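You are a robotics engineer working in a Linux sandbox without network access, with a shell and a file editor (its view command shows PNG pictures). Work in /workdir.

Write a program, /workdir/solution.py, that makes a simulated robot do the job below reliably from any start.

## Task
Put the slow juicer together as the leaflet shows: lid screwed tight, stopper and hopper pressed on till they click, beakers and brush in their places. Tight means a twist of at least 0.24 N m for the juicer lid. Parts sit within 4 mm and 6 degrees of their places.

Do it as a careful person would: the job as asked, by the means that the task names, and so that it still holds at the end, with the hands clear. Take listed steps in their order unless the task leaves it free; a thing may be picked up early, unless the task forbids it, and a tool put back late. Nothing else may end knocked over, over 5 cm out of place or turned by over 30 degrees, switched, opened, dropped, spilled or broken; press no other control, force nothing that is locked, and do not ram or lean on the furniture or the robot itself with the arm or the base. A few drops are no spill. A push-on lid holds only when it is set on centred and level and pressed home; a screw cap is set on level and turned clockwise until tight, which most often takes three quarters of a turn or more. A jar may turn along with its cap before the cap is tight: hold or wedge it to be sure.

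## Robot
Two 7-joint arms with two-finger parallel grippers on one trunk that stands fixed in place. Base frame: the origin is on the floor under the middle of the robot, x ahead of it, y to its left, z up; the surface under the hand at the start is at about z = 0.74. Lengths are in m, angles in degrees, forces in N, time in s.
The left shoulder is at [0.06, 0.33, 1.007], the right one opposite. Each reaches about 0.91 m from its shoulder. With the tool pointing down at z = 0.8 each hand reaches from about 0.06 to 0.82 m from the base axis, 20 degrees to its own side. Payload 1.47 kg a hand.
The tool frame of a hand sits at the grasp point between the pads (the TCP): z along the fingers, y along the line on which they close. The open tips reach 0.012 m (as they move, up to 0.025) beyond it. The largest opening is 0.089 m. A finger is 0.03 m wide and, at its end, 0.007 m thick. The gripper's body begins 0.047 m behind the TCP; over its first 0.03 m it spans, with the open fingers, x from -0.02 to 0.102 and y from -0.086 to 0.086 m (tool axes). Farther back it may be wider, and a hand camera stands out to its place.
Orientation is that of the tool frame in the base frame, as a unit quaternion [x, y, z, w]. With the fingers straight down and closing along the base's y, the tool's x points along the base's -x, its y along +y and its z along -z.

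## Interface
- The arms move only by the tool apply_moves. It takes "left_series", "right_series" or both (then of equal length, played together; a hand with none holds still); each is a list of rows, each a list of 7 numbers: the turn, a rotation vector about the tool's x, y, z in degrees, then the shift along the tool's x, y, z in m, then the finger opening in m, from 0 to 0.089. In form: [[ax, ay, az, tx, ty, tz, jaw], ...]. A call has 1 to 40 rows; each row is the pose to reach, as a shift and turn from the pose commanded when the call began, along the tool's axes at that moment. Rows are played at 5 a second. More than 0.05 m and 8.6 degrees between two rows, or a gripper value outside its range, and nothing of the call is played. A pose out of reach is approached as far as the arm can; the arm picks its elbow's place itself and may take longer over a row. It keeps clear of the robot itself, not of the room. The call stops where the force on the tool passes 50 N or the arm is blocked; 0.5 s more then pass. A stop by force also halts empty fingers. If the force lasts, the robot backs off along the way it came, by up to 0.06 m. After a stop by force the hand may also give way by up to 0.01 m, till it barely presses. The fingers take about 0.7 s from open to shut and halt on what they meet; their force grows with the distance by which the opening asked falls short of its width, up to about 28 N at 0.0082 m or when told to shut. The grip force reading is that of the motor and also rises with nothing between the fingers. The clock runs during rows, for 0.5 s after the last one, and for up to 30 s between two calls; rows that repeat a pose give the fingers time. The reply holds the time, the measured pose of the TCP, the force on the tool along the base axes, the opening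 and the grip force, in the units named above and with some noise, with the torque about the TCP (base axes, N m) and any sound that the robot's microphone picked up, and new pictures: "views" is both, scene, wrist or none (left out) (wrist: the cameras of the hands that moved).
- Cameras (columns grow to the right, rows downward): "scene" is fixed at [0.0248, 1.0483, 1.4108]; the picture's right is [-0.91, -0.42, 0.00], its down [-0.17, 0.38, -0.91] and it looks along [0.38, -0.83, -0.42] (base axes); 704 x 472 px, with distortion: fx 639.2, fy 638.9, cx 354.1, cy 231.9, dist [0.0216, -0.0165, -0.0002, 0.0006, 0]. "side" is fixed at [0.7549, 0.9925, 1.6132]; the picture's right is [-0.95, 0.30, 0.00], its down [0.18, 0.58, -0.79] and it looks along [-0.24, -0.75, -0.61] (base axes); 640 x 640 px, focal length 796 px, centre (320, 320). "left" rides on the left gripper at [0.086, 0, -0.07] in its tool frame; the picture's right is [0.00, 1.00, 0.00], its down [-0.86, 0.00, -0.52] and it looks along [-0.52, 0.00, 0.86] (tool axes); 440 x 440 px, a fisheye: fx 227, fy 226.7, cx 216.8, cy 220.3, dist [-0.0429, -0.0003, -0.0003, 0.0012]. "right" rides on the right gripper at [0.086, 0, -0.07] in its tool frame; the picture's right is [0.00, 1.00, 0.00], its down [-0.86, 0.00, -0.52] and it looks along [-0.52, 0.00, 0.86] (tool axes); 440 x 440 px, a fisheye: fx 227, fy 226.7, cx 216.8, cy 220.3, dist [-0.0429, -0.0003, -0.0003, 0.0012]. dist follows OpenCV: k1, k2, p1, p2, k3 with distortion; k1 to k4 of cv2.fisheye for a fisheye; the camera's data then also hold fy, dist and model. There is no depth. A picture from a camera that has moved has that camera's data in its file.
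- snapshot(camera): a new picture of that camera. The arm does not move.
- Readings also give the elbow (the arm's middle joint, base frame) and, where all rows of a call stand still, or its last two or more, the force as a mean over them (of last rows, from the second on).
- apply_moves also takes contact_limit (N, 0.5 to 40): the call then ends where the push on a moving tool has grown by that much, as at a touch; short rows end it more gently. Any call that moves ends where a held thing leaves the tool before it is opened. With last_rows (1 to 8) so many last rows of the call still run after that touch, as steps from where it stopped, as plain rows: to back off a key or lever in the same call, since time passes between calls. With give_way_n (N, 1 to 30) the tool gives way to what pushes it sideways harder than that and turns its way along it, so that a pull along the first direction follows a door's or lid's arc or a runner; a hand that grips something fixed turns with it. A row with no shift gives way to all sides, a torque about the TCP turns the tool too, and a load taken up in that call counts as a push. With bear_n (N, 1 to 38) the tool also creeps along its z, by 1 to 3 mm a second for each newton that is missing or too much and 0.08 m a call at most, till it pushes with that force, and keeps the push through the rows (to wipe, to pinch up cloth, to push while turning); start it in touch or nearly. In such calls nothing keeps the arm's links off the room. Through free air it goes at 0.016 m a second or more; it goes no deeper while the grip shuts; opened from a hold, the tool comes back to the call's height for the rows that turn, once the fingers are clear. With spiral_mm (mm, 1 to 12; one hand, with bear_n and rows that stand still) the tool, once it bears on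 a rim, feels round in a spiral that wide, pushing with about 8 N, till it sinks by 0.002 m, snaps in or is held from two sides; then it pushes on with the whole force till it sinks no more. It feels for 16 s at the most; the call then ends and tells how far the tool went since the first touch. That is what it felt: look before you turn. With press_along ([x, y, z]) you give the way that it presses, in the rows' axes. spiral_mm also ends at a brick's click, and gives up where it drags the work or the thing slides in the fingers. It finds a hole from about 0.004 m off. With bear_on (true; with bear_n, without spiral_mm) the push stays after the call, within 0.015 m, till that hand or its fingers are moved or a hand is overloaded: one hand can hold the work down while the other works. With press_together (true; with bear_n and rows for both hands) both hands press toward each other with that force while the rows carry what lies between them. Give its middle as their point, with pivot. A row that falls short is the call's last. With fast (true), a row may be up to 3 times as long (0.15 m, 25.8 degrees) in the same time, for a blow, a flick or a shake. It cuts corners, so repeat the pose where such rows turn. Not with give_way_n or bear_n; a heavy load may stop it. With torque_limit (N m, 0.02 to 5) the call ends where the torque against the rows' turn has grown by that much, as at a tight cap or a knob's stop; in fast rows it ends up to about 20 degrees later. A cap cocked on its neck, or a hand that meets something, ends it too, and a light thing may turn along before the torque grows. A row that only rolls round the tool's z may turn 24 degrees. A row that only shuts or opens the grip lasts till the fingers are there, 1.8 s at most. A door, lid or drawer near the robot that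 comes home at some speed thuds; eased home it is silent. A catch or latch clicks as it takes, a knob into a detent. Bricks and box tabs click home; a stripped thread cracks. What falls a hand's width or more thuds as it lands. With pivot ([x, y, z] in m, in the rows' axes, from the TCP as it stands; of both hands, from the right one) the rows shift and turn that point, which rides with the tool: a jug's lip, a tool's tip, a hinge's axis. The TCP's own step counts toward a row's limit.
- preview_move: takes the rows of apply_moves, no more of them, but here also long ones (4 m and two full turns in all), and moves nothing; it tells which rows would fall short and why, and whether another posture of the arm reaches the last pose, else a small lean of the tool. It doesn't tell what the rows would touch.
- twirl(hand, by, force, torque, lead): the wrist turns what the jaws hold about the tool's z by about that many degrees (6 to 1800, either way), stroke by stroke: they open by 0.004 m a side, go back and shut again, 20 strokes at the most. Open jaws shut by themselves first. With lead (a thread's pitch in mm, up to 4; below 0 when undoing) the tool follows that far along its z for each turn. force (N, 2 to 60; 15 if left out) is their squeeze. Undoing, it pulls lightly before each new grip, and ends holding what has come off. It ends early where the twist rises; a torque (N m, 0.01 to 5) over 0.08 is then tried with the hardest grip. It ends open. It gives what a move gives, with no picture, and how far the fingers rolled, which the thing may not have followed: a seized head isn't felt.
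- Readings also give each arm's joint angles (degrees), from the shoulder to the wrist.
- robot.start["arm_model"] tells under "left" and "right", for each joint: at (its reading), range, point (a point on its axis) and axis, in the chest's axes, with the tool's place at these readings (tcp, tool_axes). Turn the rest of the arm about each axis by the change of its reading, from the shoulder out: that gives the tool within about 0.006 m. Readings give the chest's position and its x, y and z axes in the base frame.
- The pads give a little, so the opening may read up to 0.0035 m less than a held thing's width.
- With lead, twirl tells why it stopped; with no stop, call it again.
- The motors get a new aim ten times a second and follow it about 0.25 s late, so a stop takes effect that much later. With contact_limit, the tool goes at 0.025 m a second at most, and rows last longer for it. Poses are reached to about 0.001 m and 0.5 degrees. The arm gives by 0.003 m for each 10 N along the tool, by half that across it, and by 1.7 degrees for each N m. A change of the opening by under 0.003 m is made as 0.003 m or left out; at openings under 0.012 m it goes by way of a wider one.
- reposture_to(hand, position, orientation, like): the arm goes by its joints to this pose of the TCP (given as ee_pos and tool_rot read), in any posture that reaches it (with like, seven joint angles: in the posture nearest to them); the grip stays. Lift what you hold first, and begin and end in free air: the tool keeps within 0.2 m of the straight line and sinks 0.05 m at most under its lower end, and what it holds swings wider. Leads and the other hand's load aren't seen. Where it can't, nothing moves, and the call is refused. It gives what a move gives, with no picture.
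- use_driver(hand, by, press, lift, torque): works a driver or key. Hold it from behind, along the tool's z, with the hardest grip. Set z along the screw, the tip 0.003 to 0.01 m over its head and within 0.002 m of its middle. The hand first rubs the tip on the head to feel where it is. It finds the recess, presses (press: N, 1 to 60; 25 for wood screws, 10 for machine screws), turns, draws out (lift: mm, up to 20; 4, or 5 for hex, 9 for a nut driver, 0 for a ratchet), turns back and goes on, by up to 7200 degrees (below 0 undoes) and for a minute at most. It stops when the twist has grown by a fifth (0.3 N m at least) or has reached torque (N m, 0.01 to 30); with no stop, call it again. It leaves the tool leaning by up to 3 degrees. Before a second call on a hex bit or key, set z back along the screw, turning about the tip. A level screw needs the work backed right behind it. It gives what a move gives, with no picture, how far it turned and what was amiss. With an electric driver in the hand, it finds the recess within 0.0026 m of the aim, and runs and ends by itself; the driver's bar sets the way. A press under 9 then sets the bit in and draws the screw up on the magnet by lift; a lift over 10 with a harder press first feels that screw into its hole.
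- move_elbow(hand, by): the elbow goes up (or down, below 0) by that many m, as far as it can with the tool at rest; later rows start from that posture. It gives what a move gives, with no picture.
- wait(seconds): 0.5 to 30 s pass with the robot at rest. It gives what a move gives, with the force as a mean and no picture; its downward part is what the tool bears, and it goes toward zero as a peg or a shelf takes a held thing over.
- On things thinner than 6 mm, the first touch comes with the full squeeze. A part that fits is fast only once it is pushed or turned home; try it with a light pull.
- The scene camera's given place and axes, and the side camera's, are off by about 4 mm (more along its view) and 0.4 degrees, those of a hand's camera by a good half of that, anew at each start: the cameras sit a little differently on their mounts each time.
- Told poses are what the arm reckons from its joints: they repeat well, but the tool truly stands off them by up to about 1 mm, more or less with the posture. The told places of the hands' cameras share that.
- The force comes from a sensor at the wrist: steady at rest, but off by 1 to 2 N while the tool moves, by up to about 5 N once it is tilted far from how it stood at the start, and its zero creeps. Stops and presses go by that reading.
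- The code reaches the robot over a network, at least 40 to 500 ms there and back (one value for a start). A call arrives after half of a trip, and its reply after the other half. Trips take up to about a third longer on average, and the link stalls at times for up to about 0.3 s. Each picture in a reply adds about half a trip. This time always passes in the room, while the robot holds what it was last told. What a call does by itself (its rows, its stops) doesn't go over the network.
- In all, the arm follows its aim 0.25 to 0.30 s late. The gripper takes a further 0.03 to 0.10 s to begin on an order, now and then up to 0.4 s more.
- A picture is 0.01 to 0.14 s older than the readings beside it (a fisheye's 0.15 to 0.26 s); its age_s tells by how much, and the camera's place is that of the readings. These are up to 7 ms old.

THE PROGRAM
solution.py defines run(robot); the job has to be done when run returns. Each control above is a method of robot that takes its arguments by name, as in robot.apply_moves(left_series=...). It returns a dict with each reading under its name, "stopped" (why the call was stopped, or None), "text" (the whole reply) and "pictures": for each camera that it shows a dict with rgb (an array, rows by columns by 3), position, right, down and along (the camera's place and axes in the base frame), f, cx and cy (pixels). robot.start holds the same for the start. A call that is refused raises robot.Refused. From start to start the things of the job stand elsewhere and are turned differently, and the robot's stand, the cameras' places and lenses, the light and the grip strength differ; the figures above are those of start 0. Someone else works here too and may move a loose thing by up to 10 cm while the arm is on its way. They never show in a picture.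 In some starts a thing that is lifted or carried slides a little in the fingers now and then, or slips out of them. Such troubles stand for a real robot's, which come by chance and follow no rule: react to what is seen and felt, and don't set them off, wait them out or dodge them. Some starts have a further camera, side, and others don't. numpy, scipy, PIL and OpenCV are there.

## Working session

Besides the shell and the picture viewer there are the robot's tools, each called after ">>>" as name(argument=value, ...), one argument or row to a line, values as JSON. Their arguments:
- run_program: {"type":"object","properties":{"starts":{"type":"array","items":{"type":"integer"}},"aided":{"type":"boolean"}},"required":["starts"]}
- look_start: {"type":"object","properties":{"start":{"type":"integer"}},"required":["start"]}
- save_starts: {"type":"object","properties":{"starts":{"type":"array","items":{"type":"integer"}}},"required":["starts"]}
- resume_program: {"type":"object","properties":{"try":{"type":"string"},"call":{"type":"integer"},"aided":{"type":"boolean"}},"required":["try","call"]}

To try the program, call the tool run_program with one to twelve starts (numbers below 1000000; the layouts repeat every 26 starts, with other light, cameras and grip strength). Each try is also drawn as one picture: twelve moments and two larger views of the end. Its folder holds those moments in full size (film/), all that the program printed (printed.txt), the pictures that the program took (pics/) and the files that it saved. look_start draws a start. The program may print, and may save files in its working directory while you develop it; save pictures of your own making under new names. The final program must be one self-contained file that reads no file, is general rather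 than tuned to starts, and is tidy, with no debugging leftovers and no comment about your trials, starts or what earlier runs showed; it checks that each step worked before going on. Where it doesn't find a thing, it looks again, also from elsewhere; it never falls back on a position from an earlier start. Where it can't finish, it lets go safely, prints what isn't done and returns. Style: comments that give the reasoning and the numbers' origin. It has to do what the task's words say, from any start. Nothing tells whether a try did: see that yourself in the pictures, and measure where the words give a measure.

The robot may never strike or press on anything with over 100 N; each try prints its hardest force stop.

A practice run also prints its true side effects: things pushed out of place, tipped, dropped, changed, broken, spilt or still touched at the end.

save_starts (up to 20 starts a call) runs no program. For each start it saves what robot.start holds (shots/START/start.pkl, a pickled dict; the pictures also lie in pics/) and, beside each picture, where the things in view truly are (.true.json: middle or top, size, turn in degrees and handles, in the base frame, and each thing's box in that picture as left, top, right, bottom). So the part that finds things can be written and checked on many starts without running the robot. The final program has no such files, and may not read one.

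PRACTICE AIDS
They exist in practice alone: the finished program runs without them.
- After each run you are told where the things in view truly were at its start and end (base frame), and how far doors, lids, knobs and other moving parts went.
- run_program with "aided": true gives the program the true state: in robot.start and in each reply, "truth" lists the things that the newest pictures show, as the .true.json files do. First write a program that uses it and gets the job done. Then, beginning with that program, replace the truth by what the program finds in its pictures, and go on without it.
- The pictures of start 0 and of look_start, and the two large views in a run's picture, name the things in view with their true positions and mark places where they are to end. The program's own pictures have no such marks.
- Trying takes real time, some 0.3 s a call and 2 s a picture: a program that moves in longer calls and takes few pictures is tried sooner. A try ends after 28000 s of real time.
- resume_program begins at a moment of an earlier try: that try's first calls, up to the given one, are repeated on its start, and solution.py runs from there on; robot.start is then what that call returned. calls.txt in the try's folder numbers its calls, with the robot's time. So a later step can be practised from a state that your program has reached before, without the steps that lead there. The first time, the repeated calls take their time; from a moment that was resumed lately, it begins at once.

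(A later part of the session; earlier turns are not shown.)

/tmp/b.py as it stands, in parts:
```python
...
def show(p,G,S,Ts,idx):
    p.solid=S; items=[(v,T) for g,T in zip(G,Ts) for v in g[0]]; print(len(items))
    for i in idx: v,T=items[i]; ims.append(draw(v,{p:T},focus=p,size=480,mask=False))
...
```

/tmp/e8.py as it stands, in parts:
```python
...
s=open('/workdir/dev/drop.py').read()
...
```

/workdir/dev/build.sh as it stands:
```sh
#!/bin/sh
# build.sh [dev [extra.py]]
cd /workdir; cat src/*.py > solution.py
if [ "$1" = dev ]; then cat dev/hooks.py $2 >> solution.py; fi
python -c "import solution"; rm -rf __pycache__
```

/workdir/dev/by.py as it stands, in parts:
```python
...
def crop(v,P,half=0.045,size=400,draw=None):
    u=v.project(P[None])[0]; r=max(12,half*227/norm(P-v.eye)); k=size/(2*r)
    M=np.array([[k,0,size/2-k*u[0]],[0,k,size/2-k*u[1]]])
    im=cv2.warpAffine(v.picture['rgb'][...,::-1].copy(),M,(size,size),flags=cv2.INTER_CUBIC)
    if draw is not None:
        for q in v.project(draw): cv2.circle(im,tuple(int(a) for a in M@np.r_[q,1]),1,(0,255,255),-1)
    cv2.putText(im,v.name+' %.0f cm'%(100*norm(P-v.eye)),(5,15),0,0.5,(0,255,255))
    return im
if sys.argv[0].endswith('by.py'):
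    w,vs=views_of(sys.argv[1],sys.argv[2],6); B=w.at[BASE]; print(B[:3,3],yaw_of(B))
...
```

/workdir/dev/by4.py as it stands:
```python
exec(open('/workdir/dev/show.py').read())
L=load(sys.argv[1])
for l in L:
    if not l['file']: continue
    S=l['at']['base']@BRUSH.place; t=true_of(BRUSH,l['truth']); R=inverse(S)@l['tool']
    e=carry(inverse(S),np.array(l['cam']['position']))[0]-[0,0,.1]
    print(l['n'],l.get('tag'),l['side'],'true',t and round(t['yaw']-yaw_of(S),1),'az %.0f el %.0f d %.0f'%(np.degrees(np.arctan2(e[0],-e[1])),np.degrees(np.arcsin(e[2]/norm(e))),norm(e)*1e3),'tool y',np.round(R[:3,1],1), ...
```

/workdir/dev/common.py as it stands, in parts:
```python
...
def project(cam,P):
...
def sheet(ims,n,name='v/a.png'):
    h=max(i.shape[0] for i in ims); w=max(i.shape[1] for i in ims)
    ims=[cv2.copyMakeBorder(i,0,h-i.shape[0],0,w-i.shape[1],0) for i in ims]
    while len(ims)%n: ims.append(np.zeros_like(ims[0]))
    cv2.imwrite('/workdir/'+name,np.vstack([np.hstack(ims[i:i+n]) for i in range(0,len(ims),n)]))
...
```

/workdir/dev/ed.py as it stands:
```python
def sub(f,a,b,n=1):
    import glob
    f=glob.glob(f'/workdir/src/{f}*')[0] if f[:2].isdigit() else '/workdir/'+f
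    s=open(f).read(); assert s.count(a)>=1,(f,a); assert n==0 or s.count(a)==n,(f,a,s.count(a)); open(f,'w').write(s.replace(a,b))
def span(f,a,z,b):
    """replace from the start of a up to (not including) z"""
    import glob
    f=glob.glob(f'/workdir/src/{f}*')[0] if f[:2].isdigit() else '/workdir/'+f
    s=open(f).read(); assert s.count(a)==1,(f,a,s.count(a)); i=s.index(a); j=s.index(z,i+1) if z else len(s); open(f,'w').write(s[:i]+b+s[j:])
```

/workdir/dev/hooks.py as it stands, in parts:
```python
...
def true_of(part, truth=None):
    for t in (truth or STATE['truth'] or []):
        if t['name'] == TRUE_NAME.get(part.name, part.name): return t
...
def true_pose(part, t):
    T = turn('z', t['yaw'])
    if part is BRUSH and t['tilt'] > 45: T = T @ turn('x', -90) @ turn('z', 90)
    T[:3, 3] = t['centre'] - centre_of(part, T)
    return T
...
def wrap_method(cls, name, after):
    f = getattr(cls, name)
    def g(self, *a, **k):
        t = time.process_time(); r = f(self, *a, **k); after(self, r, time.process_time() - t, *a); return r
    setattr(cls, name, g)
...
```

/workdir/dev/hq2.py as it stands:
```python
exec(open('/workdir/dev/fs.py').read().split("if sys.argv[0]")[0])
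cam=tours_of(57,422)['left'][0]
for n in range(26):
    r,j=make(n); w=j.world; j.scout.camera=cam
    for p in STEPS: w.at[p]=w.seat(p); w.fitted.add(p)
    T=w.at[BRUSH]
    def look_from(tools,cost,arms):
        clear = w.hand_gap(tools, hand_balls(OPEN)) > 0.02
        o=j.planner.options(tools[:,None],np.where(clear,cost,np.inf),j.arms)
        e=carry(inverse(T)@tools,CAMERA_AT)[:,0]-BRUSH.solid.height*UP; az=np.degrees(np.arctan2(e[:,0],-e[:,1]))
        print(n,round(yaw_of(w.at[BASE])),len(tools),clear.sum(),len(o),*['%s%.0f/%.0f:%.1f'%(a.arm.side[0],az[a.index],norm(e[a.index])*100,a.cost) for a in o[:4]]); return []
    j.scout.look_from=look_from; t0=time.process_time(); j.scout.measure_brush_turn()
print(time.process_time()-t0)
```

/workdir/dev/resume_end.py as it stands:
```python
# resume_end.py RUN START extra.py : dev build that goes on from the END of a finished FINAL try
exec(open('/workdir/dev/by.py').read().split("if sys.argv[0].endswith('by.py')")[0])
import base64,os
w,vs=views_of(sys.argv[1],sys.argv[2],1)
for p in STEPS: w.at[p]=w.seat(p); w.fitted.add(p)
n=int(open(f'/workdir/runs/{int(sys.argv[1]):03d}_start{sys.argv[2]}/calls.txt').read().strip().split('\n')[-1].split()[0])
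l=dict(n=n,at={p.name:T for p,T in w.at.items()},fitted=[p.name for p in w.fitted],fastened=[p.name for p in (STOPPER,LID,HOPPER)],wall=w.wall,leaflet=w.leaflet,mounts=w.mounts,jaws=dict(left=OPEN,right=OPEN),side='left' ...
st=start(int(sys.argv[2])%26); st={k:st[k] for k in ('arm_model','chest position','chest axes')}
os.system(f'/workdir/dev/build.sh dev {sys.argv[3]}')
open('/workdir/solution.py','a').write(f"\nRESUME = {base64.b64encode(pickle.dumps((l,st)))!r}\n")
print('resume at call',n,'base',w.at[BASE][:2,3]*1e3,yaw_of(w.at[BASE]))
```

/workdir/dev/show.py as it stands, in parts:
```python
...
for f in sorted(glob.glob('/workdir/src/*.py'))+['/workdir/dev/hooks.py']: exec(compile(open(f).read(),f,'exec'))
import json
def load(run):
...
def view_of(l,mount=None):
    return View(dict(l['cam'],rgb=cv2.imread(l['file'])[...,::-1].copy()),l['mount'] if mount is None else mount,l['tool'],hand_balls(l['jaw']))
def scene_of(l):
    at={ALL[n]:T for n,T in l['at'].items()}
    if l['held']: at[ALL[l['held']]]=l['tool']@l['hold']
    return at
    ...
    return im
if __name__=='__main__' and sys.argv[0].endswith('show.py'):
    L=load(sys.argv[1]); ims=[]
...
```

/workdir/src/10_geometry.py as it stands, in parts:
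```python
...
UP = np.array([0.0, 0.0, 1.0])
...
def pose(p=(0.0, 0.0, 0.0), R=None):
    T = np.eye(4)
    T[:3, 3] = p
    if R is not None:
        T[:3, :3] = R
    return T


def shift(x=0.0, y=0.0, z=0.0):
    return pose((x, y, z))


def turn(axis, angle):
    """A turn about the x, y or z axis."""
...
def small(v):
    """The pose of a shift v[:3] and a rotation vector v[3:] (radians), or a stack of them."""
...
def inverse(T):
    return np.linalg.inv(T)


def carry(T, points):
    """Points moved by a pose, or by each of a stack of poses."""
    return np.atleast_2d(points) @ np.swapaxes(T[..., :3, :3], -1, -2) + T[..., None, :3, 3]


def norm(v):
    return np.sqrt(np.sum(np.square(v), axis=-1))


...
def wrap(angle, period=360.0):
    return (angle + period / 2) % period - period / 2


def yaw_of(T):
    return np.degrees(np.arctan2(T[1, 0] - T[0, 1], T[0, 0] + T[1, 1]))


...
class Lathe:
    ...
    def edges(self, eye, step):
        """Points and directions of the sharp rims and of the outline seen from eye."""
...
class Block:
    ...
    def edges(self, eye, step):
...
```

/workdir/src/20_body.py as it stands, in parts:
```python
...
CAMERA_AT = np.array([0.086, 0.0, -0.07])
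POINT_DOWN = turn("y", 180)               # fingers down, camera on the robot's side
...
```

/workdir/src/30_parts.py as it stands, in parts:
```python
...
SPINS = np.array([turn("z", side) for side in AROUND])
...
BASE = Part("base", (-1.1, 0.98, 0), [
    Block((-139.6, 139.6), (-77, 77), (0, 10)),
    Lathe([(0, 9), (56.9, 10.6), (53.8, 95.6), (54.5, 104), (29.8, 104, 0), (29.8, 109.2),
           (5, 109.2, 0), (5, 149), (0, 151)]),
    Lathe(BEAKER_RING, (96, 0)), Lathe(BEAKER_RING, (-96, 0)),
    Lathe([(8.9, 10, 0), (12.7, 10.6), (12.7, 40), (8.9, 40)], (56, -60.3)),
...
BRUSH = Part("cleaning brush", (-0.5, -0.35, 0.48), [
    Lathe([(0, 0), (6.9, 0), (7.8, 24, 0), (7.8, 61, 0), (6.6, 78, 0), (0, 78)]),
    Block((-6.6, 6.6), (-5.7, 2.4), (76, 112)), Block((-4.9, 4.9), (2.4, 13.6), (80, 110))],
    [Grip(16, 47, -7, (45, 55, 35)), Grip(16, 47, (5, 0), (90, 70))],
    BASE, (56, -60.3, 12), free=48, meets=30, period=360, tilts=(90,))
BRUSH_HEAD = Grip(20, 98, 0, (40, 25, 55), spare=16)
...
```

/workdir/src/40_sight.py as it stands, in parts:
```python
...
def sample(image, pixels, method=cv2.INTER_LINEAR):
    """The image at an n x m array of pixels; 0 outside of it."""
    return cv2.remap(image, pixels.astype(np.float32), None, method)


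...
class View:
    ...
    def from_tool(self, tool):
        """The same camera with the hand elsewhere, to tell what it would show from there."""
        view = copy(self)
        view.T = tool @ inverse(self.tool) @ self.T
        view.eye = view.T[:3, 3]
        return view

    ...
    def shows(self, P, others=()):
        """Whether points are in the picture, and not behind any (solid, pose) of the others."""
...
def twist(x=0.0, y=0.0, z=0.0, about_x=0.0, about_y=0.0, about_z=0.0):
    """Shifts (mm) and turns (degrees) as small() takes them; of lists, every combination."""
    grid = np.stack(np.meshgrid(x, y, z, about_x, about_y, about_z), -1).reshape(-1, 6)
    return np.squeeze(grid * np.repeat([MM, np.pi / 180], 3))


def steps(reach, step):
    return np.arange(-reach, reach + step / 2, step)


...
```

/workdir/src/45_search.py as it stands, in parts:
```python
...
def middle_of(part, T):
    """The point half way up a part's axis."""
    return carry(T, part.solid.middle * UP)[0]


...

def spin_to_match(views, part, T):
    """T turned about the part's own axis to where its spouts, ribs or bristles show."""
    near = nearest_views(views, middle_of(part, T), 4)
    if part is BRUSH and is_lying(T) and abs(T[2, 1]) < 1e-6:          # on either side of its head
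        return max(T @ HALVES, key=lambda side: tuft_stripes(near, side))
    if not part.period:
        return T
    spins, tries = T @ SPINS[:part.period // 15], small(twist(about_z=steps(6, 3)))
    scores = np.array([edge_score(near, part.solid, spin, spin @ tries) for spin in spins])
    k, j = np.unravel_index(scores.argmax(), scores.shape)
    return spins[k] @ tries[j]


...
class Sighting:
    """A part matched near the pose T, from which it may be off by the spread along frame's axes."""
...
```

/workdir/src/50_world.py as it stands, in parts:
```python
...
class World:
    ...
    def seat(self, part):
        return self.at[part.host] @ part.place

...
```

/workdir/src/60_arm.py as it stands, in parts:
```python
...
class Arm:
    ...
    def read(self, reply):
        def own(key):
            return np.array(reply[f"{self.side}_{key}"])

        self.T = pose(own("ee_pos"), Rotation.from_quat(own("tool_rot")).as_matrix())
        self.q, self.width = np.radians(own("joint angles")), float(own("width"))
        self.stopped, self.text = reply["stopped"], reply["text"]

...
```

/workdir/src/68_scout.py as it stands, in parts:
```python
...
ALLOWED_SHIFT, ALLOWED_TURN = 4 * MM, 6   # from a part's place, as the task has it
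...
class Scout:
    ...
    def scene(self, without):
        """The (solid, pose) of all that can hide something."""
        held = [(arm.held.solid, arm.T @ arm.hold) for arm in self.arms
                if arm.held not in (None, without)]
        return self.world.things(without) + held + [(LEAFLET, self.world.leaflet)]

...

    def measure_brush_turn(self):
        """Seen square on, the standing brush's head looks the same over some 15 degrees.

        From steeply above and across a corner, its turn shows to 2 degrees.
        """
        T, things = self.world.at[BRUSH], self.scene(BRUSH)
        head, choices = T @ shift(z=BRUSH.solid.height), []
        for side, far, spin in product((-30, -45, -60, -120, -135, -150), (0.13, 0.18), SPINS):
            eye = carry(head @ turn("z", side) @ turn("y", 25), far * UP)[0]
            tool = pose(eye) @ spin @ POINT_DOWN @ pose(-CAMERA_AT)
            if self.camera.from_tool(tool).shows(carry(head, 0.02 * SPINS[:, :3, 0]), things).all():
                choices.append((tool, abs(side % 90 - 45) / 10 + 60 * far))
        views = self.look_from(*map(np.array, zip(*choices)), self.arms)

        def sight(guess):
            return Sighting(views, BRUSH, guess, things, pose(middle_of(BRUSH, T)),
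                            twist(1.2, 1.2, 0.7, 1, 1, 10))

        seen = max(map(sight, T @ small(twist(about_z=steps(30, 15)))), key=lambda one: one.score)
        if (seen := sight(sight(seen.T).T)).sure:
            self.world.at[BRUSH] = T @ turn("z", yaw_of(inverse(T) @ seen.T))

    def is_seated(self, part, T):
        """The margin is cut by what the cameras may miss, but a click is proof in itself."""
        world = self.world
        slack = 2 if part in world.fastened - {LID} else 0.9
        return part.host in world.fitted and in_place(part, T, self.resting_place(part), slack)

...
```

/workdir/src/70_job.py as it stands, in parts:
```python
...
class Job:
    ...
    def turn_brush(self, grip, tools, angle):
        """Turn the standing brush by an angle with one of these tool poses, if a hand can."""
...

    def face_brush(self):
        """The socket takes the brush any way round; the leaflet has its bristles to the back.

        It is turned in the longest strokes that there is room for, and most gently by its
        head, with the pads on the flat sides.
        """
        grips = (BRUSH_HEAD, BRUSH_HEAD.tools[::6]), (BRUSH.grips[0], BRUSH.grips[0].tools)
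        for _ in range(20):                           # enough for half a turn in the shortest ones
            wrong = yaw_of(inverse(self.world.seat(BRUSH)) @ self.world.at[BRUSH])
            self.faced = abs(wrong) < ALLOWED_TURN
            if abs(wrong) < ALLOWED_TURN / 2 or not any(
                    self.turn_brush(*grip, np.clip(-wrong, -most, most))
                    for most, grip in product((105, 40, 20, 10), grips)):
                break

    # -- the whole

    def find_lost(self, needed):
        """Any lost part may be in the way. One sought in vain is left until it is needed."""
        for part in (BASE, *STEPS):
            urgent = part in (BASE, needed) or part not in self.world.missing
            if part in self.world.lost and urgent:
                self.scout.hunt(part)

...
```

```bash
cd /workdir; export OMP_NUM_THREADS=1; cat > /tmp/e.py <<'E'
exec(open('/workdir/dev/ed.py').read())
span('68','    def measure_brush_turn(self):','    def is_seated(self, part, T):','''    def measure_brush_turn(self):
        """Seen square on, the standing brush's head looks the same over some 15 degrees.

        From steeply above its two back corners, its turn shows to 2 degrees.
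        """
        T, things, views = self.world.at[BRUSH], self.scene(BRUSH), []
        head = T @ shift(z=BRUSH.solid.height)
        round_head = carry(head, 0.02 * SPINS[:, :3, 0])
        for corner in (-45, -135):
            eye = carry(head @ turn("z", corner) @ turn("y", 25), 0.13 * UP)[0]
            tools = pose(eye) @ SPINS @ POINT_DOWN @ pose(-CAMERA_AT)
            shown = [self.camera.from_tool(tool).shows(round_head, things).all() for tool in tools]
            views += self.look_from(tools, np.where(shown, 0, np.inf), self.arms)

        def sight(guess):
            return Sighting(views, BRUSH, guess, things, pose(middle_of(BRUSH, T)),
                            twist(1.2, 1.2, 0.7, 1, 1, 10))

        seen = max(map(sight, T @ small(twist(about_z=steps(30, 15)))), key=lambda one: one.score)
        if (seen := sight(sight(seen.T).T)).sure:
            self.world.at[BRUSH] = T @ turn("z", yaw_of(inverse(T) @ seen.T))

''')
span('70','    def face_brush(self):','    # -- the whole','''    def face_brush(self):
        """The socket takes the brush any way round; the leaflet has its bristles to the back.

        It is turned in the longest strokes that there is room for, and most gently by its
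        head, with the pads on the flat sides. Then its turn is measured, as it may have slipped.
        """
        def wrong():
            return yaw_of(inverse(self.world.seat(BRUSH)) @ self.world.at[BRUSH])

        grips = (BRUSH_HEAD, BRUSH_HEAD.tools[::6]), (BRUSH.grips[0], BRUSH.grips[0].tools)
        for _ in range(3):
            for _ in range(20):                       # enough for half a turn in the shortest ones
                if abs(wrong()) < ALLOWED_TURN / 2 or not any(
                        self.turn_brush(*grip, np.clip(-wrong(), -most, most))
                        for most, grip in product((105, 40, 20, 10), grips)):
                    break
            self.scout.measure_brush_turn()
            self.faced = abs(wrong()) < ALLOWED_TURN
            if abs(wrong()) < ALLOWED_TURN / 2:
                break

''')
E
python3 /tmp/e.py; python3 dev/hq2.py | awk '{printf "%s | ", $1" "$5" "$6} END {print ""}'
cat > dev/byd.py <<'E'

# ===== DEV: measure the standing brush's turn after known turns =====
wrap_method(Scout, 'measure_brush_turn', lambda s, r, dt: print(f"TURN measured {yaw_of(s.world.at[BRUSH]):.1f} true {(true_of(BRUSH) or {}).get('yaw')} seat {yaw_of(s.world.seat(BRUSH)):.1f} {dt:.1f}s"))
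def go_on(job, arm):
    w, sc = job.world, job.scout
    grips = (BRUSH_HEAD, BRUSH_HEAD.tools[::6]), (BRUSH.grips[0], BRUSH.grips[0].tools)
    sc.measure_brush_turn()
    for angle in (10, -17, -18, 37):
        keep = w.at[BRUSH]
        try: any(job.turn_brush(*g, angle) for g in grips)
        except Setback as s: print('Setback', s)
        w.at[BRUSH] = w.at[BRUSH] @ turn('z', yaw_of(inverse(w.at[BRUSH]) @ w.seat(BRUSH)))
        sc.measure_brush_turn()
    w.at[BRUSH] = w.at[BRUSH] @ turn('z', yaw_of(inverse(w.at[BRUSH]) @ w.seat(BRUSH)))
    job.face_brush(); print('faced', job.faced)
E
python3 dev/resume_end.py 57 422 dev/byd.py
```

```text
0 18 r45/13:0.1 | 0 14 r-45/13:0.2 | 1 15 r45/13:0.1 | 1 14 r-45/13:0.1 | 2 17 r45/13:0.1 | 2 16 r-45/13:0.1 | 3 17 r45/13:0.1 | 3 16 r-45/13:0.1 | 4 3 r45/13:0.3 | 4 2 r-45/13:0.2 | 5 4 l45/13:0.2 | 5 2 l-45/13:0.3 | 6 16 r45/13:0.1 | 6 14 r-45/13:0.2 | 7 17 r45/13:0.1 | 7 16 r-45/13:0.2 | 8 16 r45/13:0.1 | 8 16 r-45/13:0.2 | 9 12 r45/13:0.1 | 9 14 r-45/13:0.1 | 10 17 r45/13:0.1 | 10 16 r-45/13:0.1 | 11 20 r45/13:0.1 | 11 16 r-45/13:0.1 | 12 14 r45/13:0.1 | 12 14 r-45/13:0.1 | 13 14 r45/13:0.1 | 13 14 r-45/13:0.2 | 14 14 r45/13:0.1 | 14 15 r-45/13:0.2 | 15 15 r45/13:0.1 | 15 16 r-45/13:0.1 | 16 17 r45/13:0.1 | 16 16 r-45/13:0.2 | 17 16 r45/13:0.1 | 17 16 r-45/13:0.2 | 18 16 r45/13:0.1 | 18 16 r-45/13:0.2 | 19 12 r45/13:0.1 | 19 14 r-45/13:0.2 | 20 20 r45/13:0.1 | 20 16 r-45/13:0.1 | 21 18 r45/13:0.1 | 21 14 r-45/13:0.2 | 22 15 r45/13:0.1 | 22 15 r-45/13:0.2 | 23 17 r45/13:0.1 | 23 16 r-45/13:0.1 | 24 15 r45/13:0.1 | 24 16 r-45/13:0.1 | 25 16 r45/13:0.1 | 25 16 r-45/13:0.2 | 0.11559601500000038   | 
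resume at call 390 base [602.  -26.3] -92.9762162837693
```

>>> resume_program(
  try="057_start422",
  call=390,
  aided=true,
)

```text
start 422: the program ran to its end; ended at 1091 s after 91 calls; force stops 0; side effects: none; picture: runs/059_start422/film.png
truly, at the start (base frame, m): juicer base middle [0.603, -0.027, 0.815], turned -93.0 degrees; juice beaker middle [0.421, 0.136, 0.775], turned -96.0 degrees; pulp beaker middle [0.403, -0.254, 0.775], turned -39.0 degrees; foam sieve middle [0.369, 0.029, 0.753], turned -7.0 degrees; juicing bowl middle [0.573, 0.27, 0.771], turned -99.0 degrees; wiper frame middle [0.559, -0.323, 0.77], turned 61.0 degrees; strainer cone middle [0.38, -0.12, 0.775], turned 82.0 degrees; auger middle [0.743, -0.1, 0.782], turned -84.0 degrees; food pusher middle [0.752, -0.237, 0.788], turned 79.0 degrees; cleaning brush middle [0.476, -0.033, 0.748], turned 3.0 degrees; spout stopper middle [0.764, -0.016, 0.751], turned 172.0 degrees; juicer lid middle [0.709, -0.417, 0.787], turned 1.0 degrees; juicer hopper middle [0.723, 0.189, 0.761], turned 97.0 degrees; feeder flower middle [0.485, 0.415, 0.746], turned -44.0 degrees; bee guard middle [0.555, 0.415, 0.748], turned 90.0 degrees; bee guard middle [0.625, 0.415, 0.748], turned 90.0 degrees
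truly, at the end (base frame, m): juicer base middle [0.603, -0.027, 0.815], turned -93.0 degrees; juice beaker middle [0.608, 0.068, 0.787], turned -125.0 degrees; pulp beaker middle [0.598, -0.124, 0.787], turned -21.0 degrees; foam sieve middle [0.608, 0.068, 0.817], turned -13.0 degrees; juicing bowl middle [0.614, -0.026, 0.876], turned -92.0 degrees; food pusher middle [0.605, -0.028, 0.998], turned 78.0 degrees; cleaning brush middle [0.544, -0.08, 0.808], turned -94.0 degrees; spout stopper middle [0.607, 0.046, 0.878], turned -100.0 degrees; juicer lid middle [0.604, -0.028, 0.944], turned -166.0 degrees; juicer hopper middle [0.604, -0.028, 0.999], turned 95.0 degrees; feeder flower middle [0.485, 0.415, 0.746], turned -44.0 degrees; bee guard middle [0.555, 0.415, 0.748], turned 90.0 degrees; juicer leaflet middle [0.914, -0.03, 0.873], turned -90.0 degrees; bee guard middle [0.625, 0.415, 0.748], turned 90.0 degrees
```

```bash
cd /workdir; grep -h "TURN\|Setback\|faced\|Trace\|sight_seated" runs/059_start422/printed.txt | cut -c1-150
```

```text
TURN measured -109.7 true -103.0 seat -93.0 1.3s
  sight_seated cleaning brush s=0.60 n=156 c=[542.9 -80.5 808.7] yaw=-100.9 tilt=1.6 | err=[-1.1  0.5  0.7] tyaw=-100.0 ttilt=0 d=1.2
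TURN measured -105.2 true -100.0 seat -93.0 1.1s
  sight_seated cleaning brush s=0.58 n=157 c=[541.7 -82.3 808.8] yaw=-123.1 tilt=0.8 | err=[-1.3  0.7  0.8] tyaw=-123.0 ttilt=0 d=1.3
TURN measured -120.1 true -123.0 seat -93.0 1.1s
  sight_seated cleaning brush s=0.69 n=148 c=[540.3 -83.2 808.5] yaw=-138.5 tilt=0.7 | err=[-1.7 -0.2  0.5] tyaw=-139.0 ttilt=0 d=1.5
TURN measured -129.2 true -139.0 seat -93.0 1.0s
  sight_seated cleaning brush s=0.62 n=160 c=[543.7 -76.2 808.7] yaw=-93.7 tilt=7.4 | err=[-0.3  3.8  0.7] tyaw=-94.0 ttilt=0 d=12.0
  sight_seated cleaning brush s=0.53 n=272 c=[543.  -79.4 807.6] yaw=-94.0 tilt=1.8 | err=[-1.   0.6 -0.4] tyaw=-94.0 ttilt=0 d=1.5
TURN measured -90.5 true -94.0 seat -93.0 1.1s
TURN measured -95.7 true -94.0 seat -93.0 1.1s
faced True
```

```bash
cd /workdir; export OMP_NUM_THREADS=1; python3 dev/by4.py 59.422; cat > dev/by7.py <<'E'
exec(open('/workdir/dev/by.py').read().split("if sys.argv[0].endswith('by.py')")[0]); exec(open('/workdir/dev/show.py').read().split("import json")[1].split("if __name__")[0])
L=[l for l in load(sys.argv[1]) if l['file'] and l['jaw']>0.08]; ims=[]
for l in L[:int(sys.argv[2])]:
    at=scene_of(l); t=true_of(BRUSH,l['truth']); T=true_pose(BRUSH,t); v=view_of(l); v.name=str(l['n'])
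    others=[(p.solid,X) for p,X in at.items() if p is not BRUSH]
    s=Sighting([v],BRUSH,T,others,pose(middle_of(BRUSH,T)),twist(1.5,1.5,1,.1,.1,.1))
    P,D=v.edges(BRUSH.solid,s.T,others)
    ims.append(crop(v,carry(T,np.array([0,0,.095]))[0],0.028,500,carry(s.T,P)))
sheet(ims,3)
E
python3 dev/by7.py 59.422 6
```

```text
395 None left true -10.0 az 44 el 68 d 141 tool y [ 0.5 -0.8  0. ] jaw 89
398 None left true -10.0 az -46 el 67 d 143 tool y [ 1.  0. -0.] jaw 89
409 None right true -7.0 az 83 el 3 d 165 tool y [-0.1 -1.   0. ] jaw 36
415 None right true -7.0 az 45 el 67 d 141 tool y [ 0.5 -0.8 -0. ] jaw 89
418 None right true -7.0 az -45 el 67 d 141 tool y [ 1.  0. -0.] jaw 89
427 None right true -30.0 az 61 el 3 d 165 tool y [-0.5 -0.9 -0. ] jaw 36
432 None right true -30.0 az 46 el 66 d 142 tool y [ 0.7 -0.7 -0. ] jaw 89
435 None right true -30.0 az -43 el 67 d 141 tool y [1.  0.3 0. ] jaw 89
444 None right true -46.0 az 45 el 33 d 164 tool y [-0.7 -0.7  0. ] jaw 36
448 None right true -46.0 az 46 el 66 d 142 tool y [ 0.9 -0.5 -0. ] jaw 89
451 None right true -46.0 az -42 el 67 d 141 tool y [ 0.8  0.5 -0. ] jaw 89
460 None right true -1.0 az 90 el 3 d 165 tool y [ 0. -1.  0.] jaw 36
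466 None right true -1.0 az -85 el 78 d 213 tool y [-0.  1.  0.] jaw 89
469 None right true -1.0 az 45 el 67 d 142 tool y [-0.3  1.   0. ] jaw 89
472 None right true -1.0 az -45 el 67 d 141 tool y [-0.1  1.   0. ] jaw 89
475 None right true -1.0 az 45 el 67 d 141 tool y [-0.1  1.   0. ] jaw 89
478 None right true -1.0 az -45 el 67 d 141 tool y [0.2 1.  0. ] jaw 89
```

View /workdir/v/a.png

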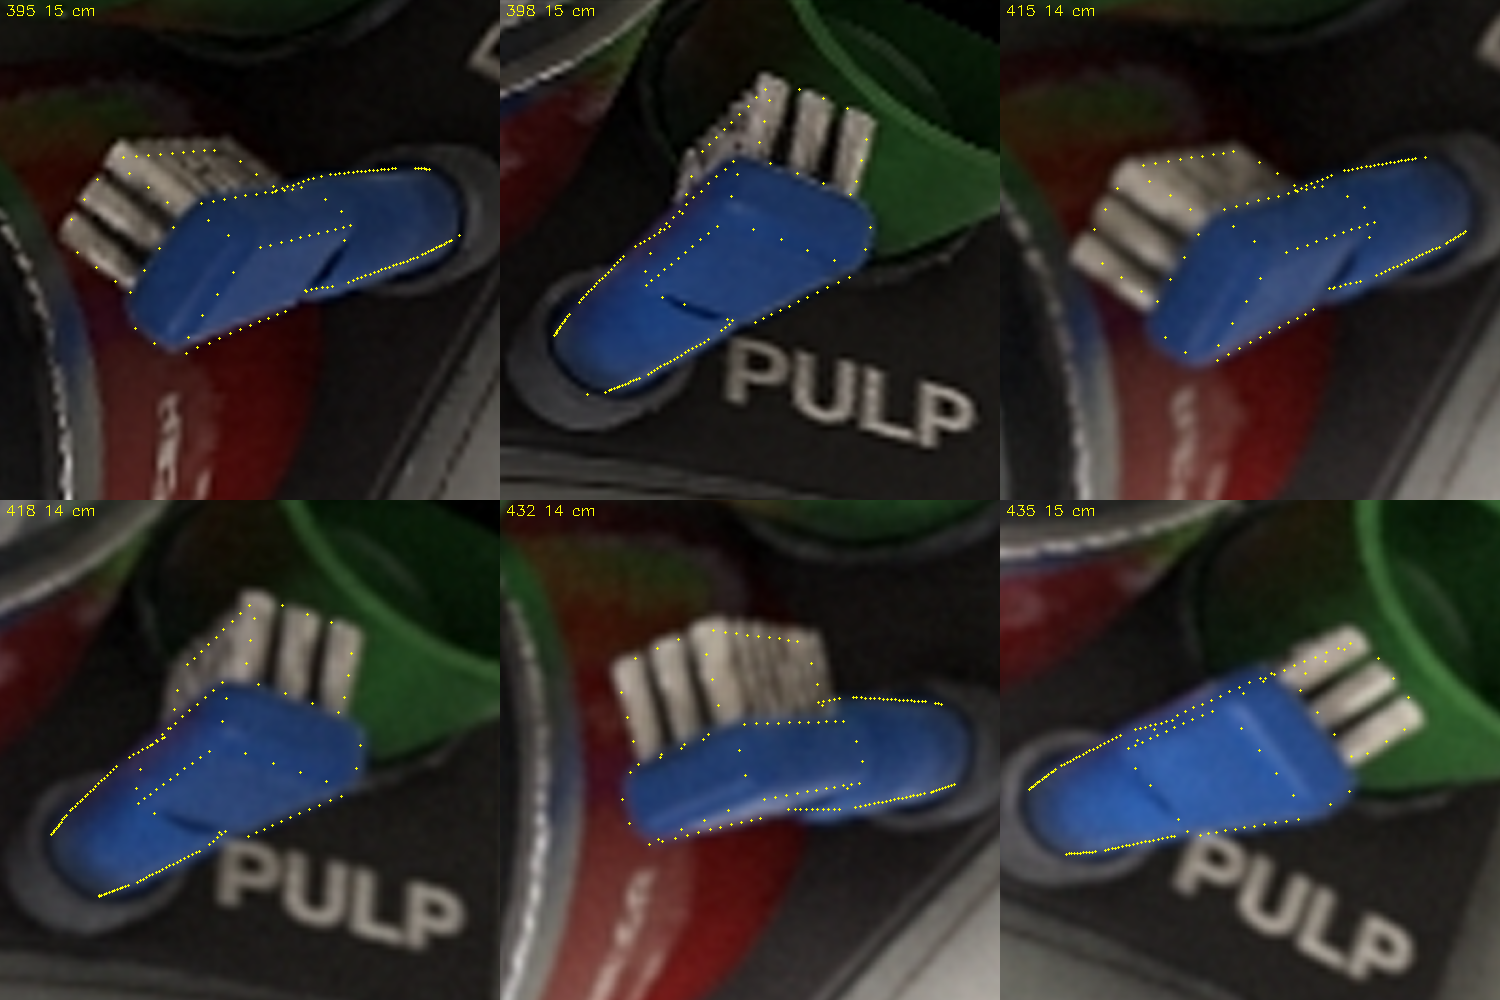

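```bash
cd /workdir; export OMP_NUM_THREADS=1; cat > dev/by8.py <<'E'
exec(open('/workdir/dev/show.py').read())
A=steps(60,1)
def stripes(v,T,y0,y1,half,z=109):
    grid=twist(x=steps(half,0.4),y=np.arange(y0,y1+.1,0.5),z=z)[:,:3]; ny=len(np.arange(y0,y1+.1,0.5))
    P=carry(T@small(twist(about_z=A)),grid)
    g=sample(v.image,v.project(P),cv2.INTER_CUBIC).min(-1).reshape(len(A),ny,-1)
    return np.sum(np.diff(g.mean(1),axis=1)**2,1)
rows=[]
for run in sys.argv[1:]:
  for l in load(run):
    if not l['file']: continue
    at=scene_of(l); S=at[BASE]@BRUSH.place; tr=true_of(BRUSH,l['truth'])
    if not tr: continue
    t=wrap(tr['yaw']-yaw_of(S))
    e=carry(inverse(S),np.array(l['cam']['position']))[0]-[0,0,.1]; el=np.degrees(np.arcsin(e[2]/norm(e)))
    if el<55: continue
    v=view_of(l); r=[]; others=[(p.solid,X) for p,X in at.items() if p is not BRUSH]
    T=Sighting([v],BRUSH,S,others,pose(middle_of(BRUSH,S)),twist(1.2,1.2,.7,1,1,3)).T; T=T@turn('z',yaw_of(inverse(T)@S))
    for X,cfg in ((S,(5,12,7)),(S,(4,13,8)),(T,(5,12,7)),(T,(4,13,8)),(T,(4,13,4.5)),(T,(2,16,10))):
        s=stripes(v,X,*cfg); r.append(A[s.argmax()]-t)
    rows.append(r); print(run,l['n'],'az %4.0f el %2.0f d %3.0f true %4.0f |'%(np.degrees(np.arctan2(e[0],-e[1])),el,norm(e)*1e3,t),' '.join('%5.1f'%x for x in r),'peak %.0f/%.0f'%(s.max(),np.median(s)))
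print(np.mean(rows,0),np.std(rows,0))
E
python3 dev/by8.py 58.422 59.422
```

```text
58.422 396 az   -2 el 68 d 154 true  -10 |   0.0   1.0   0.0   0.0   0.0   0.0 peak 14037/980
58.422 402 az   45 el 68 d 155 true  -10 |  -3.0  -2.0   7.0   2.0  -4.0  -1.0 peak 8131/820
58.422 429 az   -4 el 84 d 155 true  -10 |   1.0   1.0   4.0   0.0  -5.0   0.0 peak 11123/1014
58.422 432 az   44 el 84 d 154 true  -10 |  -2.0   0.0  -1.0   4.0   0.0  -1.0 peak 12687/794
58.422 451 az    0 el 68 d 154 true   10 |   0.0   0.0  -4.0  -1.0  -1.0  -1.0 peak 8751/1186
58.422 455 az   45 el 68 d 154 true   10 |   0.0  -1.0   2.0   0.0   0.0   0.0 peak 7443/991
58.422 471 az   44 el 83 d 154 true   10 |   2.0   0.0   5.0   2.0   2.0   1.0 peak 12533/1202
58.422 481 az    9 el 66 d 163 true   11 |   1.0  -1.0   6.0   1.0   1.0  -1.0 peak 11066/1148
58.422 485 az    0 el 68 d 154 true   11 |   2.0   0.0  -4.0  -2.0  -1.0  -2.0 peak 9912/1225
58.422 489 az   45 el 68 d 154 true   11 |   2.0   0.0   2.0   1.0   1.0   1.0 peak 7581/879
58.422 511 az   44 el 84 d 155 true   11 |   2.0  -1.0   3.0  -1.0   1.0   0.0 peak 14278/982
58.422 531 az   -2 el 68 d 154 true  -14 |  -1.0  -1.0   3.0   1.0   1.0   1.0 peak 15368/1121
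58.422 538 az   44 el 68 d 154 true  -14 |  -2.0  -1.0   0.0   1.0   0.0   1.0 peak 6642/814
58.422 554 az   44 el 83 d 154 true  -14 |  -2.0  -1.0   3.0   0.0   0.0   0.0 peak 12346/1125
59.422 395 az   44 el 68 d 141 true  -10 |  -1.0  -1.0   2.0   1.0   1.0   1.0 peak 5009/278
59.422 398 az  -46 el 67 d 143 true  -10 |   2.0   3.0  -2.0  -1.0  -1.0  -1.0 peak 6427/326
59.422 415 az   45 el 67 d 141 true   -7 |   0.0  -1.0   6.0   1.0   2.0   0.0 peak 4208/448
59.422 418 az  -45 el 67 d 141 true   -7 |   1.0   0.0  -2.0   0.0  -1.0  -1.0 peak 4997/331
59.422 432 az   46 el 66 d 142 true  -30 |  -1.0   1.0   0.0  -1.0   1.0   0.0 peak 4117/329
59.422 435 az  -43 el 67 d 141 true  -30 |  -1.0   0.0  -2.0   0.0  -1.0   0.0 peak 8722/628
59.422 448 az   46 el 66 d 142 true  -46 |  -1.0   0.0   0.0   2.0   1.0   2.0 peak 9236/937
59.422 451 az  -42 el 67 d 141 true  -46 |  -1.0   0.0  -4.0   0.0   3.0   1.0 peak 6784/404
59.422 466 az  -85 el 78 d 213 true   -1 |   3.0   4.0  -5.0  -1.0  -2.0   0.0 peak 3922/988
59.422 469 az   45 el 67 d 142 true   -1 |   3.0   0.0   4.0   1.0   2.0   1.0 peak 10608/981
59.422 472 az  -45 el 67 d 141 true   -1 |   1.0   1.0  -4.0   0.0  -2.0  -1.0 peak 4222/692
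59.422 475 az   45 el 67 d 141 true   -1 |   2.0   0.0   4.0   1.0   1.0   1.0 peak 12037/1128
59.422 478 az  -45 el 67 d 141 true   -1 |   0.0  -2.0  -4.0  -2.0  -3.0  -3.0 peak 7857/779
[ 0.3 -0.   0.7  0.4 -0.1 -0.1] [1.6 1.3 3.5 1.3 1.8 1.1]
```

```bash
cd /workdir; export OMP_NUM_THREADS=1; cat > dev/by9.py <<'E'
exec(open('/workdir/dev/show.py').read())
A=np.arange(-180,180.); rng=np.random.default_rng(0)
def stripes(v,T,y0,y1,half,z=109):
    xs=steps(half,0.4); grid=twist(x=xs,y=np.arange(y0,y1+.1,0.5),z=z)[:,:3]
    P=carry(T@small(twist(about_z=A)),grid)
    g=sample(v.image,v.project(P)).min(-1).reshape(len(A),-1,len(xs)).mean(1)
    return np.mean(np.diff(g)**2,1), np.mean(np.diff(g,2)**2,1)
rows=[]
for run in sys.argv[1:]:
  for l in load(run):
    if not l['file']: continue
    at=scene_of(l); S=at[BASE]@BRUSH.place; tr=true_of(BRUSH,l['truth'])
    if not tr or BRUSH.name not in l['fitted']: continue
    t=wrap(tr['yaw']-yaw_of(S))
    e=carry(inverse(S),np.array(l['cam']['position']))[0]-[0,0,.1]; el=np.degrees(np.arcsin(e[2]/norm(e)))
    if el<55 or norm(e)>0.18: continue
    v=view_of(l); r=[]; txt=''
    for X in (S,S@shift(*rng.normal(0,.0015,2))):
      for cfg in ((3,15,9),):
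        for s in stripes(v,X,*cfg):
            k=s.argmax(); far=abs(wrap(A-A[k]))>30; r.append(wrap(A[k]-t)); txt+=' %5.1f(x%.1f)'%(r[-1],s[k]/s[far].max())
    rows.append(r); print(run,l['n'],'az %4.0f el %2.0f d %3.0f true %4.0f |'%(np.degrees(np.arctan2(e[0],-e[1])),el,norm(e)*1e3,t),txt)
print(np.mean(rows,0),np.std(rows,0))
E
python3 dev/by9.py 58.422 59.422
```

```text
58.422 396 az   -2 el 68 d 154 true  -10 |    0.0(x10.8)   2.0(x11.4)   1.0(x10.5)   2.0(x11.6)
58.422 402 az   45 el 68 d 155 true  -10 |   -2.0(x7.5)  -1.0(x8.5)  -2.0(x7.7)  -1.0(x6.4)
58.422 429 az   -4 el 84 d 155 true  -10 |    1.0(x9.5)   1.0(x13.4)   1.0(x9.4)   1.0(x16.7)
58.422 432 az   44 el 84 d 154 true  -10 |    0.0(x12.8)   0.0(x13.1)  -1.0(x12.8)   0.0(x21.5)
58.422 451 az    0 el 68 d 154 true   10 |   -1.0(x7.8)  -1.0(x15.4)   0.0(x5.4)  -1.0(x10.6)
58.422 455 az   45 el 68 d 154 true   10 |    0.0(x7.2)  -1.0(x10.8)   0.0(x7.5)  -1.0(x11.7)
58.422 471 az   44 el 83 d 154 true   10 |    0.0(x9.9)   0.0(x15.9)  -2.0(x7.9)   0.0(x16.8)
58.422 481 az    9 el 66 d 163 true   11 |   -1.0(x8.4)  -1.0(x15.1)  -1.0(x8.3)  -1.0(x11.3)
58.422 485 az    0 el 68 d 154 true   11 |   -2.0(x7.5)  -2.0(x17.2)  -2.0(x7.3)  -2.0(x13.8)
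58.422 489 az   45 el 68 d 154 true   11 |    1.0(x7.9)   0.0(x9.9)   1.0(x8.6)   1.0(x10.8)
58.422 511 az   44 el 84 d 155 true   11 |   -1.0(x11.2)   0.0(x11.3)  -1.0(x14.0)   0.0(x13.0)
58.422 531 az   -2 el 68 d 154 true  -14 |    1.0(x10.8)   1.0(x17.5)   2.0(x10.1)   1.0(x16.9)
58.422 538 az   44 el 68 d 154 true  -14 |    0.0(x8.1)   0.0(x6.3)   0.0(x8.2)   0.0(x8.7)
58.422 554 az   44 el 83 d 154 true  -14 |   -1.0(x10.9)  -1.0(x15.0)   0.0(x8.2)  -1.0(x8.5)
59.422 395 az   44 el 68 d 141 true  -10 |    0.0(x4.6)   0.0(x3.1)   1.0(x4.7)   1.0(x3.3)
59.422 398 az  -46 el 67 d 143 true  -10 |   -1.0(x9.2)  -1.0(x6.8)   3.0(x4.1)   0.0(x5.9)
59.422 415 az   45 el 67 d 141 true   -7 |   -1.0(x7.1)   0.0(x5.8)  -1.0(x6.8)   0.0(x5.9)
59.422 418 az  -45 el 67 d 141 true   -7 |   -1.0(x17.2)   0.0(x14.7)  -1.0(x19.9)   0.0(x22.5)
59.422 432 az   46 el 66 d 142 true  -30 |    1.0(x3.3)   1.0(x4.0)   1.0(x2.8)   1.0(x3.2)
59.422 435 az  -43 el 67 d 141 true  -30 |    0.0(x14.5)   0.0(x14.3)   0.0(x15.4)   0.0(x18.6)
59.422 448 az   46 el 66 d 142 true  -46 |    0.0(x7.2)   0.0(x9.7)   0.0(x5.2)   0.0(x6.1)
59.422 451 az  -42 el 67 d 141 true  -46 |    1.0(x12.5)   2.0(x32.9)   1.0(x12.1)   2.0(x40.6)
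59.422 469 az   45 el 67 d 142 true   -1 |    0.0(x9.7)   0.0(x8.4)   0.0(x8.7)   0.0(x8.4)
59.422 472 az  -45 el 67 d 141 true   -1 |    1.0(x5.3)   0.0(x4.0)   0.0(x5.7)  -1.0(x9.6)
59.422 475 az   45 el 67 d 141 true   -1 |    0.0(x8.9)   0.0(x7.9)   3.0(x8.2)   1.0(x14.8)
59.422 478 az  -45 el 67 d 141 true   -1 |   -2.0(x9.3)  -5.0(x7.9)  -2.0(x2.8)  -6.0(x2.0)
[-0.2 -0.2  0.1 -0.1] [0.9 1.3 1.4 1.5]
```

```bash
cd /workdir; export OMP_NUM_THREADS=1; cat > /tmp/e.py <<'E'
exec(open('/workdir/dev/ed.py').read())
span('68','    def measure_brush_turn(self):','    def is_seated(self, part, T):','''    def measure_brush_turn(self):
        """From the side the brush's head looks the same over 15 degrees, so look from above."""
        T, things = self.world.at[BRUSH], self.scene(BRUSH)
        head = self.world.seat(BRUSH) @ shift(z=BRUSH.solid.height)
        round_head = carry(head, 0.02 * SPINS[:, :3, 0])
        for side in (-90, -45, -135):                 # those that face away from the juicer
            eye = carry(head @ turn("z", side) @ turn("y", 20), 0.13 * UP)[0]
            tools = pose(eye) @ SPINS @ POINT_DOWN @ pose(-CAMERA_AT)
            shown = [self.camera.from_tool(tool).shows(round_head, things).all() for tool in tools]
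            views = self.look_from(tools, np.where(shown, 0, np.inf), self.arms)
            if views and (angle := tuft_direction(views[0], T)) is not None:
                self.world.at[BRUSH] = T @ turn("z", angle)
                break

''')
sub('45','''def spin_to_match(views, part, T):''','''def tuft_direction(view, T):
    """How far a standing brush is turned from T, to about a degree; None if it is not plain.

    Its three top tufts and their gaps stay sharp only when summed along their own direction.
    """
    angles, across = np.arange(-180, 180), steps(9, 0.4)
    patch = twist(x=across, y=np.arange(3, 15, 0.5), z=109)[:, :3]
    pixels = view.project(carry(T @ small(twist(about_z=angles)), patch))
    white = sample(view.image, pixels).min(-1).reshape(len(angles), -1, len(across))
    sharpness = np.mean(np.diff(white.mean(1)) ** 2, 1)
    best = angles[sharpness.argmax()]
    rival = sharpness[np.abs(wrap(angles - best)) > 30].max()
    return best if sharpness.max() > 2.5 * rival else None      # tufts give 3 to 17 times as much


def spin_to_match(views, part, T):''')
E
python3 /tmp/e.py; python3 dev/hq2.py | awk '{printf "%s | ", $1" "$5" "$6} END {print ""}' | cut -c1-900
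sed -i 's/for angle in (10, -17, -18, 37):/for angle in (10, -22):/' dev/byd.py
python3 dev/resume_end.py 57 420 dev/byd.py
```

```text
0 22 r0/13:0.1 | 0 20 r45/13:0.1 | 0 20 r-45/13:0.2 | 1 22 r-0/13:0.1 | 1 19 r45/13:0.1 | 1 20 r-45/13:0.1 | 2 20 r-0/13:0.1 | 2 19 r45/13:0.1 | 2 20 r-45/13:0.1 | 3 20 r0/13:0.1 | 3 20 r45/13:0.1 | 3 20 r-45/13:0.1 | 4 3 r0/13:0.2 | 4 3 r45/13:0.3 | 4 3 r-45/13:0.2 | 5 4 l0/13:0.3 | 5 5 l45/13:0.2 | 5 4 l-45/13:0.3 | 6 22 r-0/13:0.1 | 6 20 r45/13:0.1 | 6 20 r-45/13:0.1 | 7 20 r0/13:0.2 | 7 21 r45/13:0.1 | 7 20 r-45/13:0.2 | 8 22 r0/13:0.1 | 8 19 r45/13:0.1 | 8 20 r-45/13:0.2 | 9 19 r0/13:0.1 | 9 15 r45/13:0.1 | 9 16 r-45/13:0.1 | 10 20 r-0/13:0.1 | 10 19 r45/13:0.1 | 10 20 r-45/13:0.1 | 11 22 r-0/13:0.1 | 11 22 r45/13:0.1 | 11 20 r-45/13:0.1 | 12 22 r-0/13:0.1 | 12 17 r45/13:0.1 | 12 20 r-45/13:0.1 | 13 14 r0/13:0.1 | 13 16 r45/13:0.1 | 13 17 r-45/13:0.1 | 14 13 r-0/13:0.2 | 14 16 r45/13:0.1 | 14 18 r-45/13:0.2 | 15 20 r0/13:0.1 | 15 17 r45/13:0.1 | 15 20 r-45/13:0.1 | 16 22 r0/13:0.1 |
resume at call 362 base [641.5  28.4] 9.070042145652595
```

>>> resume_program(
  try="057_start420",
  call=362,
  aided=true,
)

```text
start 420: the program ran to its end; ended at 949 s after 61 calls; force stops 0; side effects: none; picture: runs/060_start420/film.png
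truly, at the start (base frame, m): juicer base middle [0.643, 0.028, 0.815], turned 9.0 degrees; juice beaker middle [0.382, -0.055, 0.775], turned 95.0 degrees; pulp beaker middle [0.42, -0.159, 0.775], turned -46.0 degrees; foam sieve middle [0.433, 0.235, 0.753], turned 129.0 degrees; juicing bowl middle [0.645, 0.236, 0.771], turned -90.0 degrees; wiper frame middle [0.401, -0.294, 0.77], turned -146.0 degrees; strainer cone middle [0.554, -0.263, 0.775], turned 140.0 degrees; auger middle [0.512, -0.148, 0.782], turned -178.0 degrees; food pusher middle [0.769, -0.302, 0.788], turned -118.0 degrees; cleaning brush middle [0.449, -0.005, 0.748], turned 13.0 degrees; spout stopper middle [0.519, 0.311, 0.751], turned -9.0 degrees; juicer lid middle [0.711, -0.415, 0.787], turned -7.0 degrees; juicer hopper middle [0.76, 0.185, 0.761], turned 90.0 degrees; feeder flower middle [0.485, 0.415, 0.746], turned -44.0 degrees; bee guard middle [0.555, 0.415, 0.748], turned 90.0 degrees; bee guard middle [0.625, 0.415, 0.748], turned 90.0 degrees
truly, at the end (base frame, m): juicer base middle [0.643, 0.028, 0.815], turned 9.0 degrees; juice beaker middle [0.549, 0.014, 0.787], turned 105.0 degrees; pulp beaker middle [0.738, 0.043, 0.787], turned -37.0 degrees; foam sieve middle [0.549, 0.014, 0.817], turned -178.0 degrees; juicing bowl middle [0.639, 0.037, 0.876], turned 8.0 degrees; wiper frame middle [0.64, 0.028, 0.888], turned -79.0 degrees; strainer cone middle [0.642, 0.028, 0.893], turned -169.0 degrees; auger middle [0.641, 0.028, 0.903], turned 180.0 degrees; food pusher middle [0.643, 0.028, 0.998], turned -125.0 degrees; cleaning brush middle [0.708, -0.019, 0.808], turned 8.0 degrees; spout stopper middle [0.568, 0.017, 0.878], turned -61.0 degrees; juicer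 lid middle [0.642, 0.028, 0.944], turned -142.0 degrees; juicer hopper middle [0.642, 0.028, 0.999], turned 95.0 degrees; juicer leaflet middle [0.914, -0.03, 0.873], turned -90.0 degrees; feeder flower middle [0.485, 0.415, 0.746], turned -44.0 degrees; feeder flower middle [0.485, 0.485, 0.746], turned -67.0 degrees
```

```bash
cd /workdir; export OMP_NUM_THREADS=1; grep -h "TURN\|Setback\|faced\|Trace" runs/060_start420/printed.txt | cut -c1-150; python3 dev/by9.py 60.420; python3 dev/resume_end.py 57 421 dev/byd.py
```

```text
TURN measured 7.1 true 7.0 seat 9.1 0.3s
TURN measured 16.1 true 15.0 seat 9.1 0.3s
TURN measured -5.9 true -6.0 seat 9.1 0.3s
TURN measured -5.9 true -6.0 seat 9.1 0.2s
TURN measured 8.3 true 8.0 seat 9.1 0.4s
faced True
60.420 367 az   -2 el 72 d 142 true   -2 |    0.1(x9.8)   0.1(x9.5)   0.1(x9.5)   0.1(x11.0)
60.420 381 az   -1 el 72 d 142 true    6 |    1.1(x10.4)   0.1(x10.7)   1.1(x9.8)   0.1(x11.0)
60.420 391 az  -17 el 81 d 162 true  -15 |    0.1(x9.1)   0.1(x16.0)  -1.9(x9.8)   0.1(x16.2)
60.420 395 az   -1 el 72 d 141 true  -15 |    0.1(x14.8)   0.1(x16.4)   0.1(x13.5)   0.1(x14.0)
60.420 398 az   -1 el 72 d 142 true  -15 |    0.1(x14.2)   0.1(x13.6)  -0.9(x10.6)   1.1(x9.3)
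60.420 407 az    1 el 66 d 162 true   -1 |    1.1(x4.8)   0.1(x9.4)  -2.9(x5.3)   1.1(x9.1)
60.420 420 az   -1 el 72 d 141 true   -1 |    0.1(x9.1)   0.1(x10.0)   0.1(x8.3)   0.1(x8.5)
[ 0.4  0.1 -0.6  0.4] [0.5 0.  1.3 0.5]
resume at call 427 base [582.7 -22.6] 84.37329837874846
```

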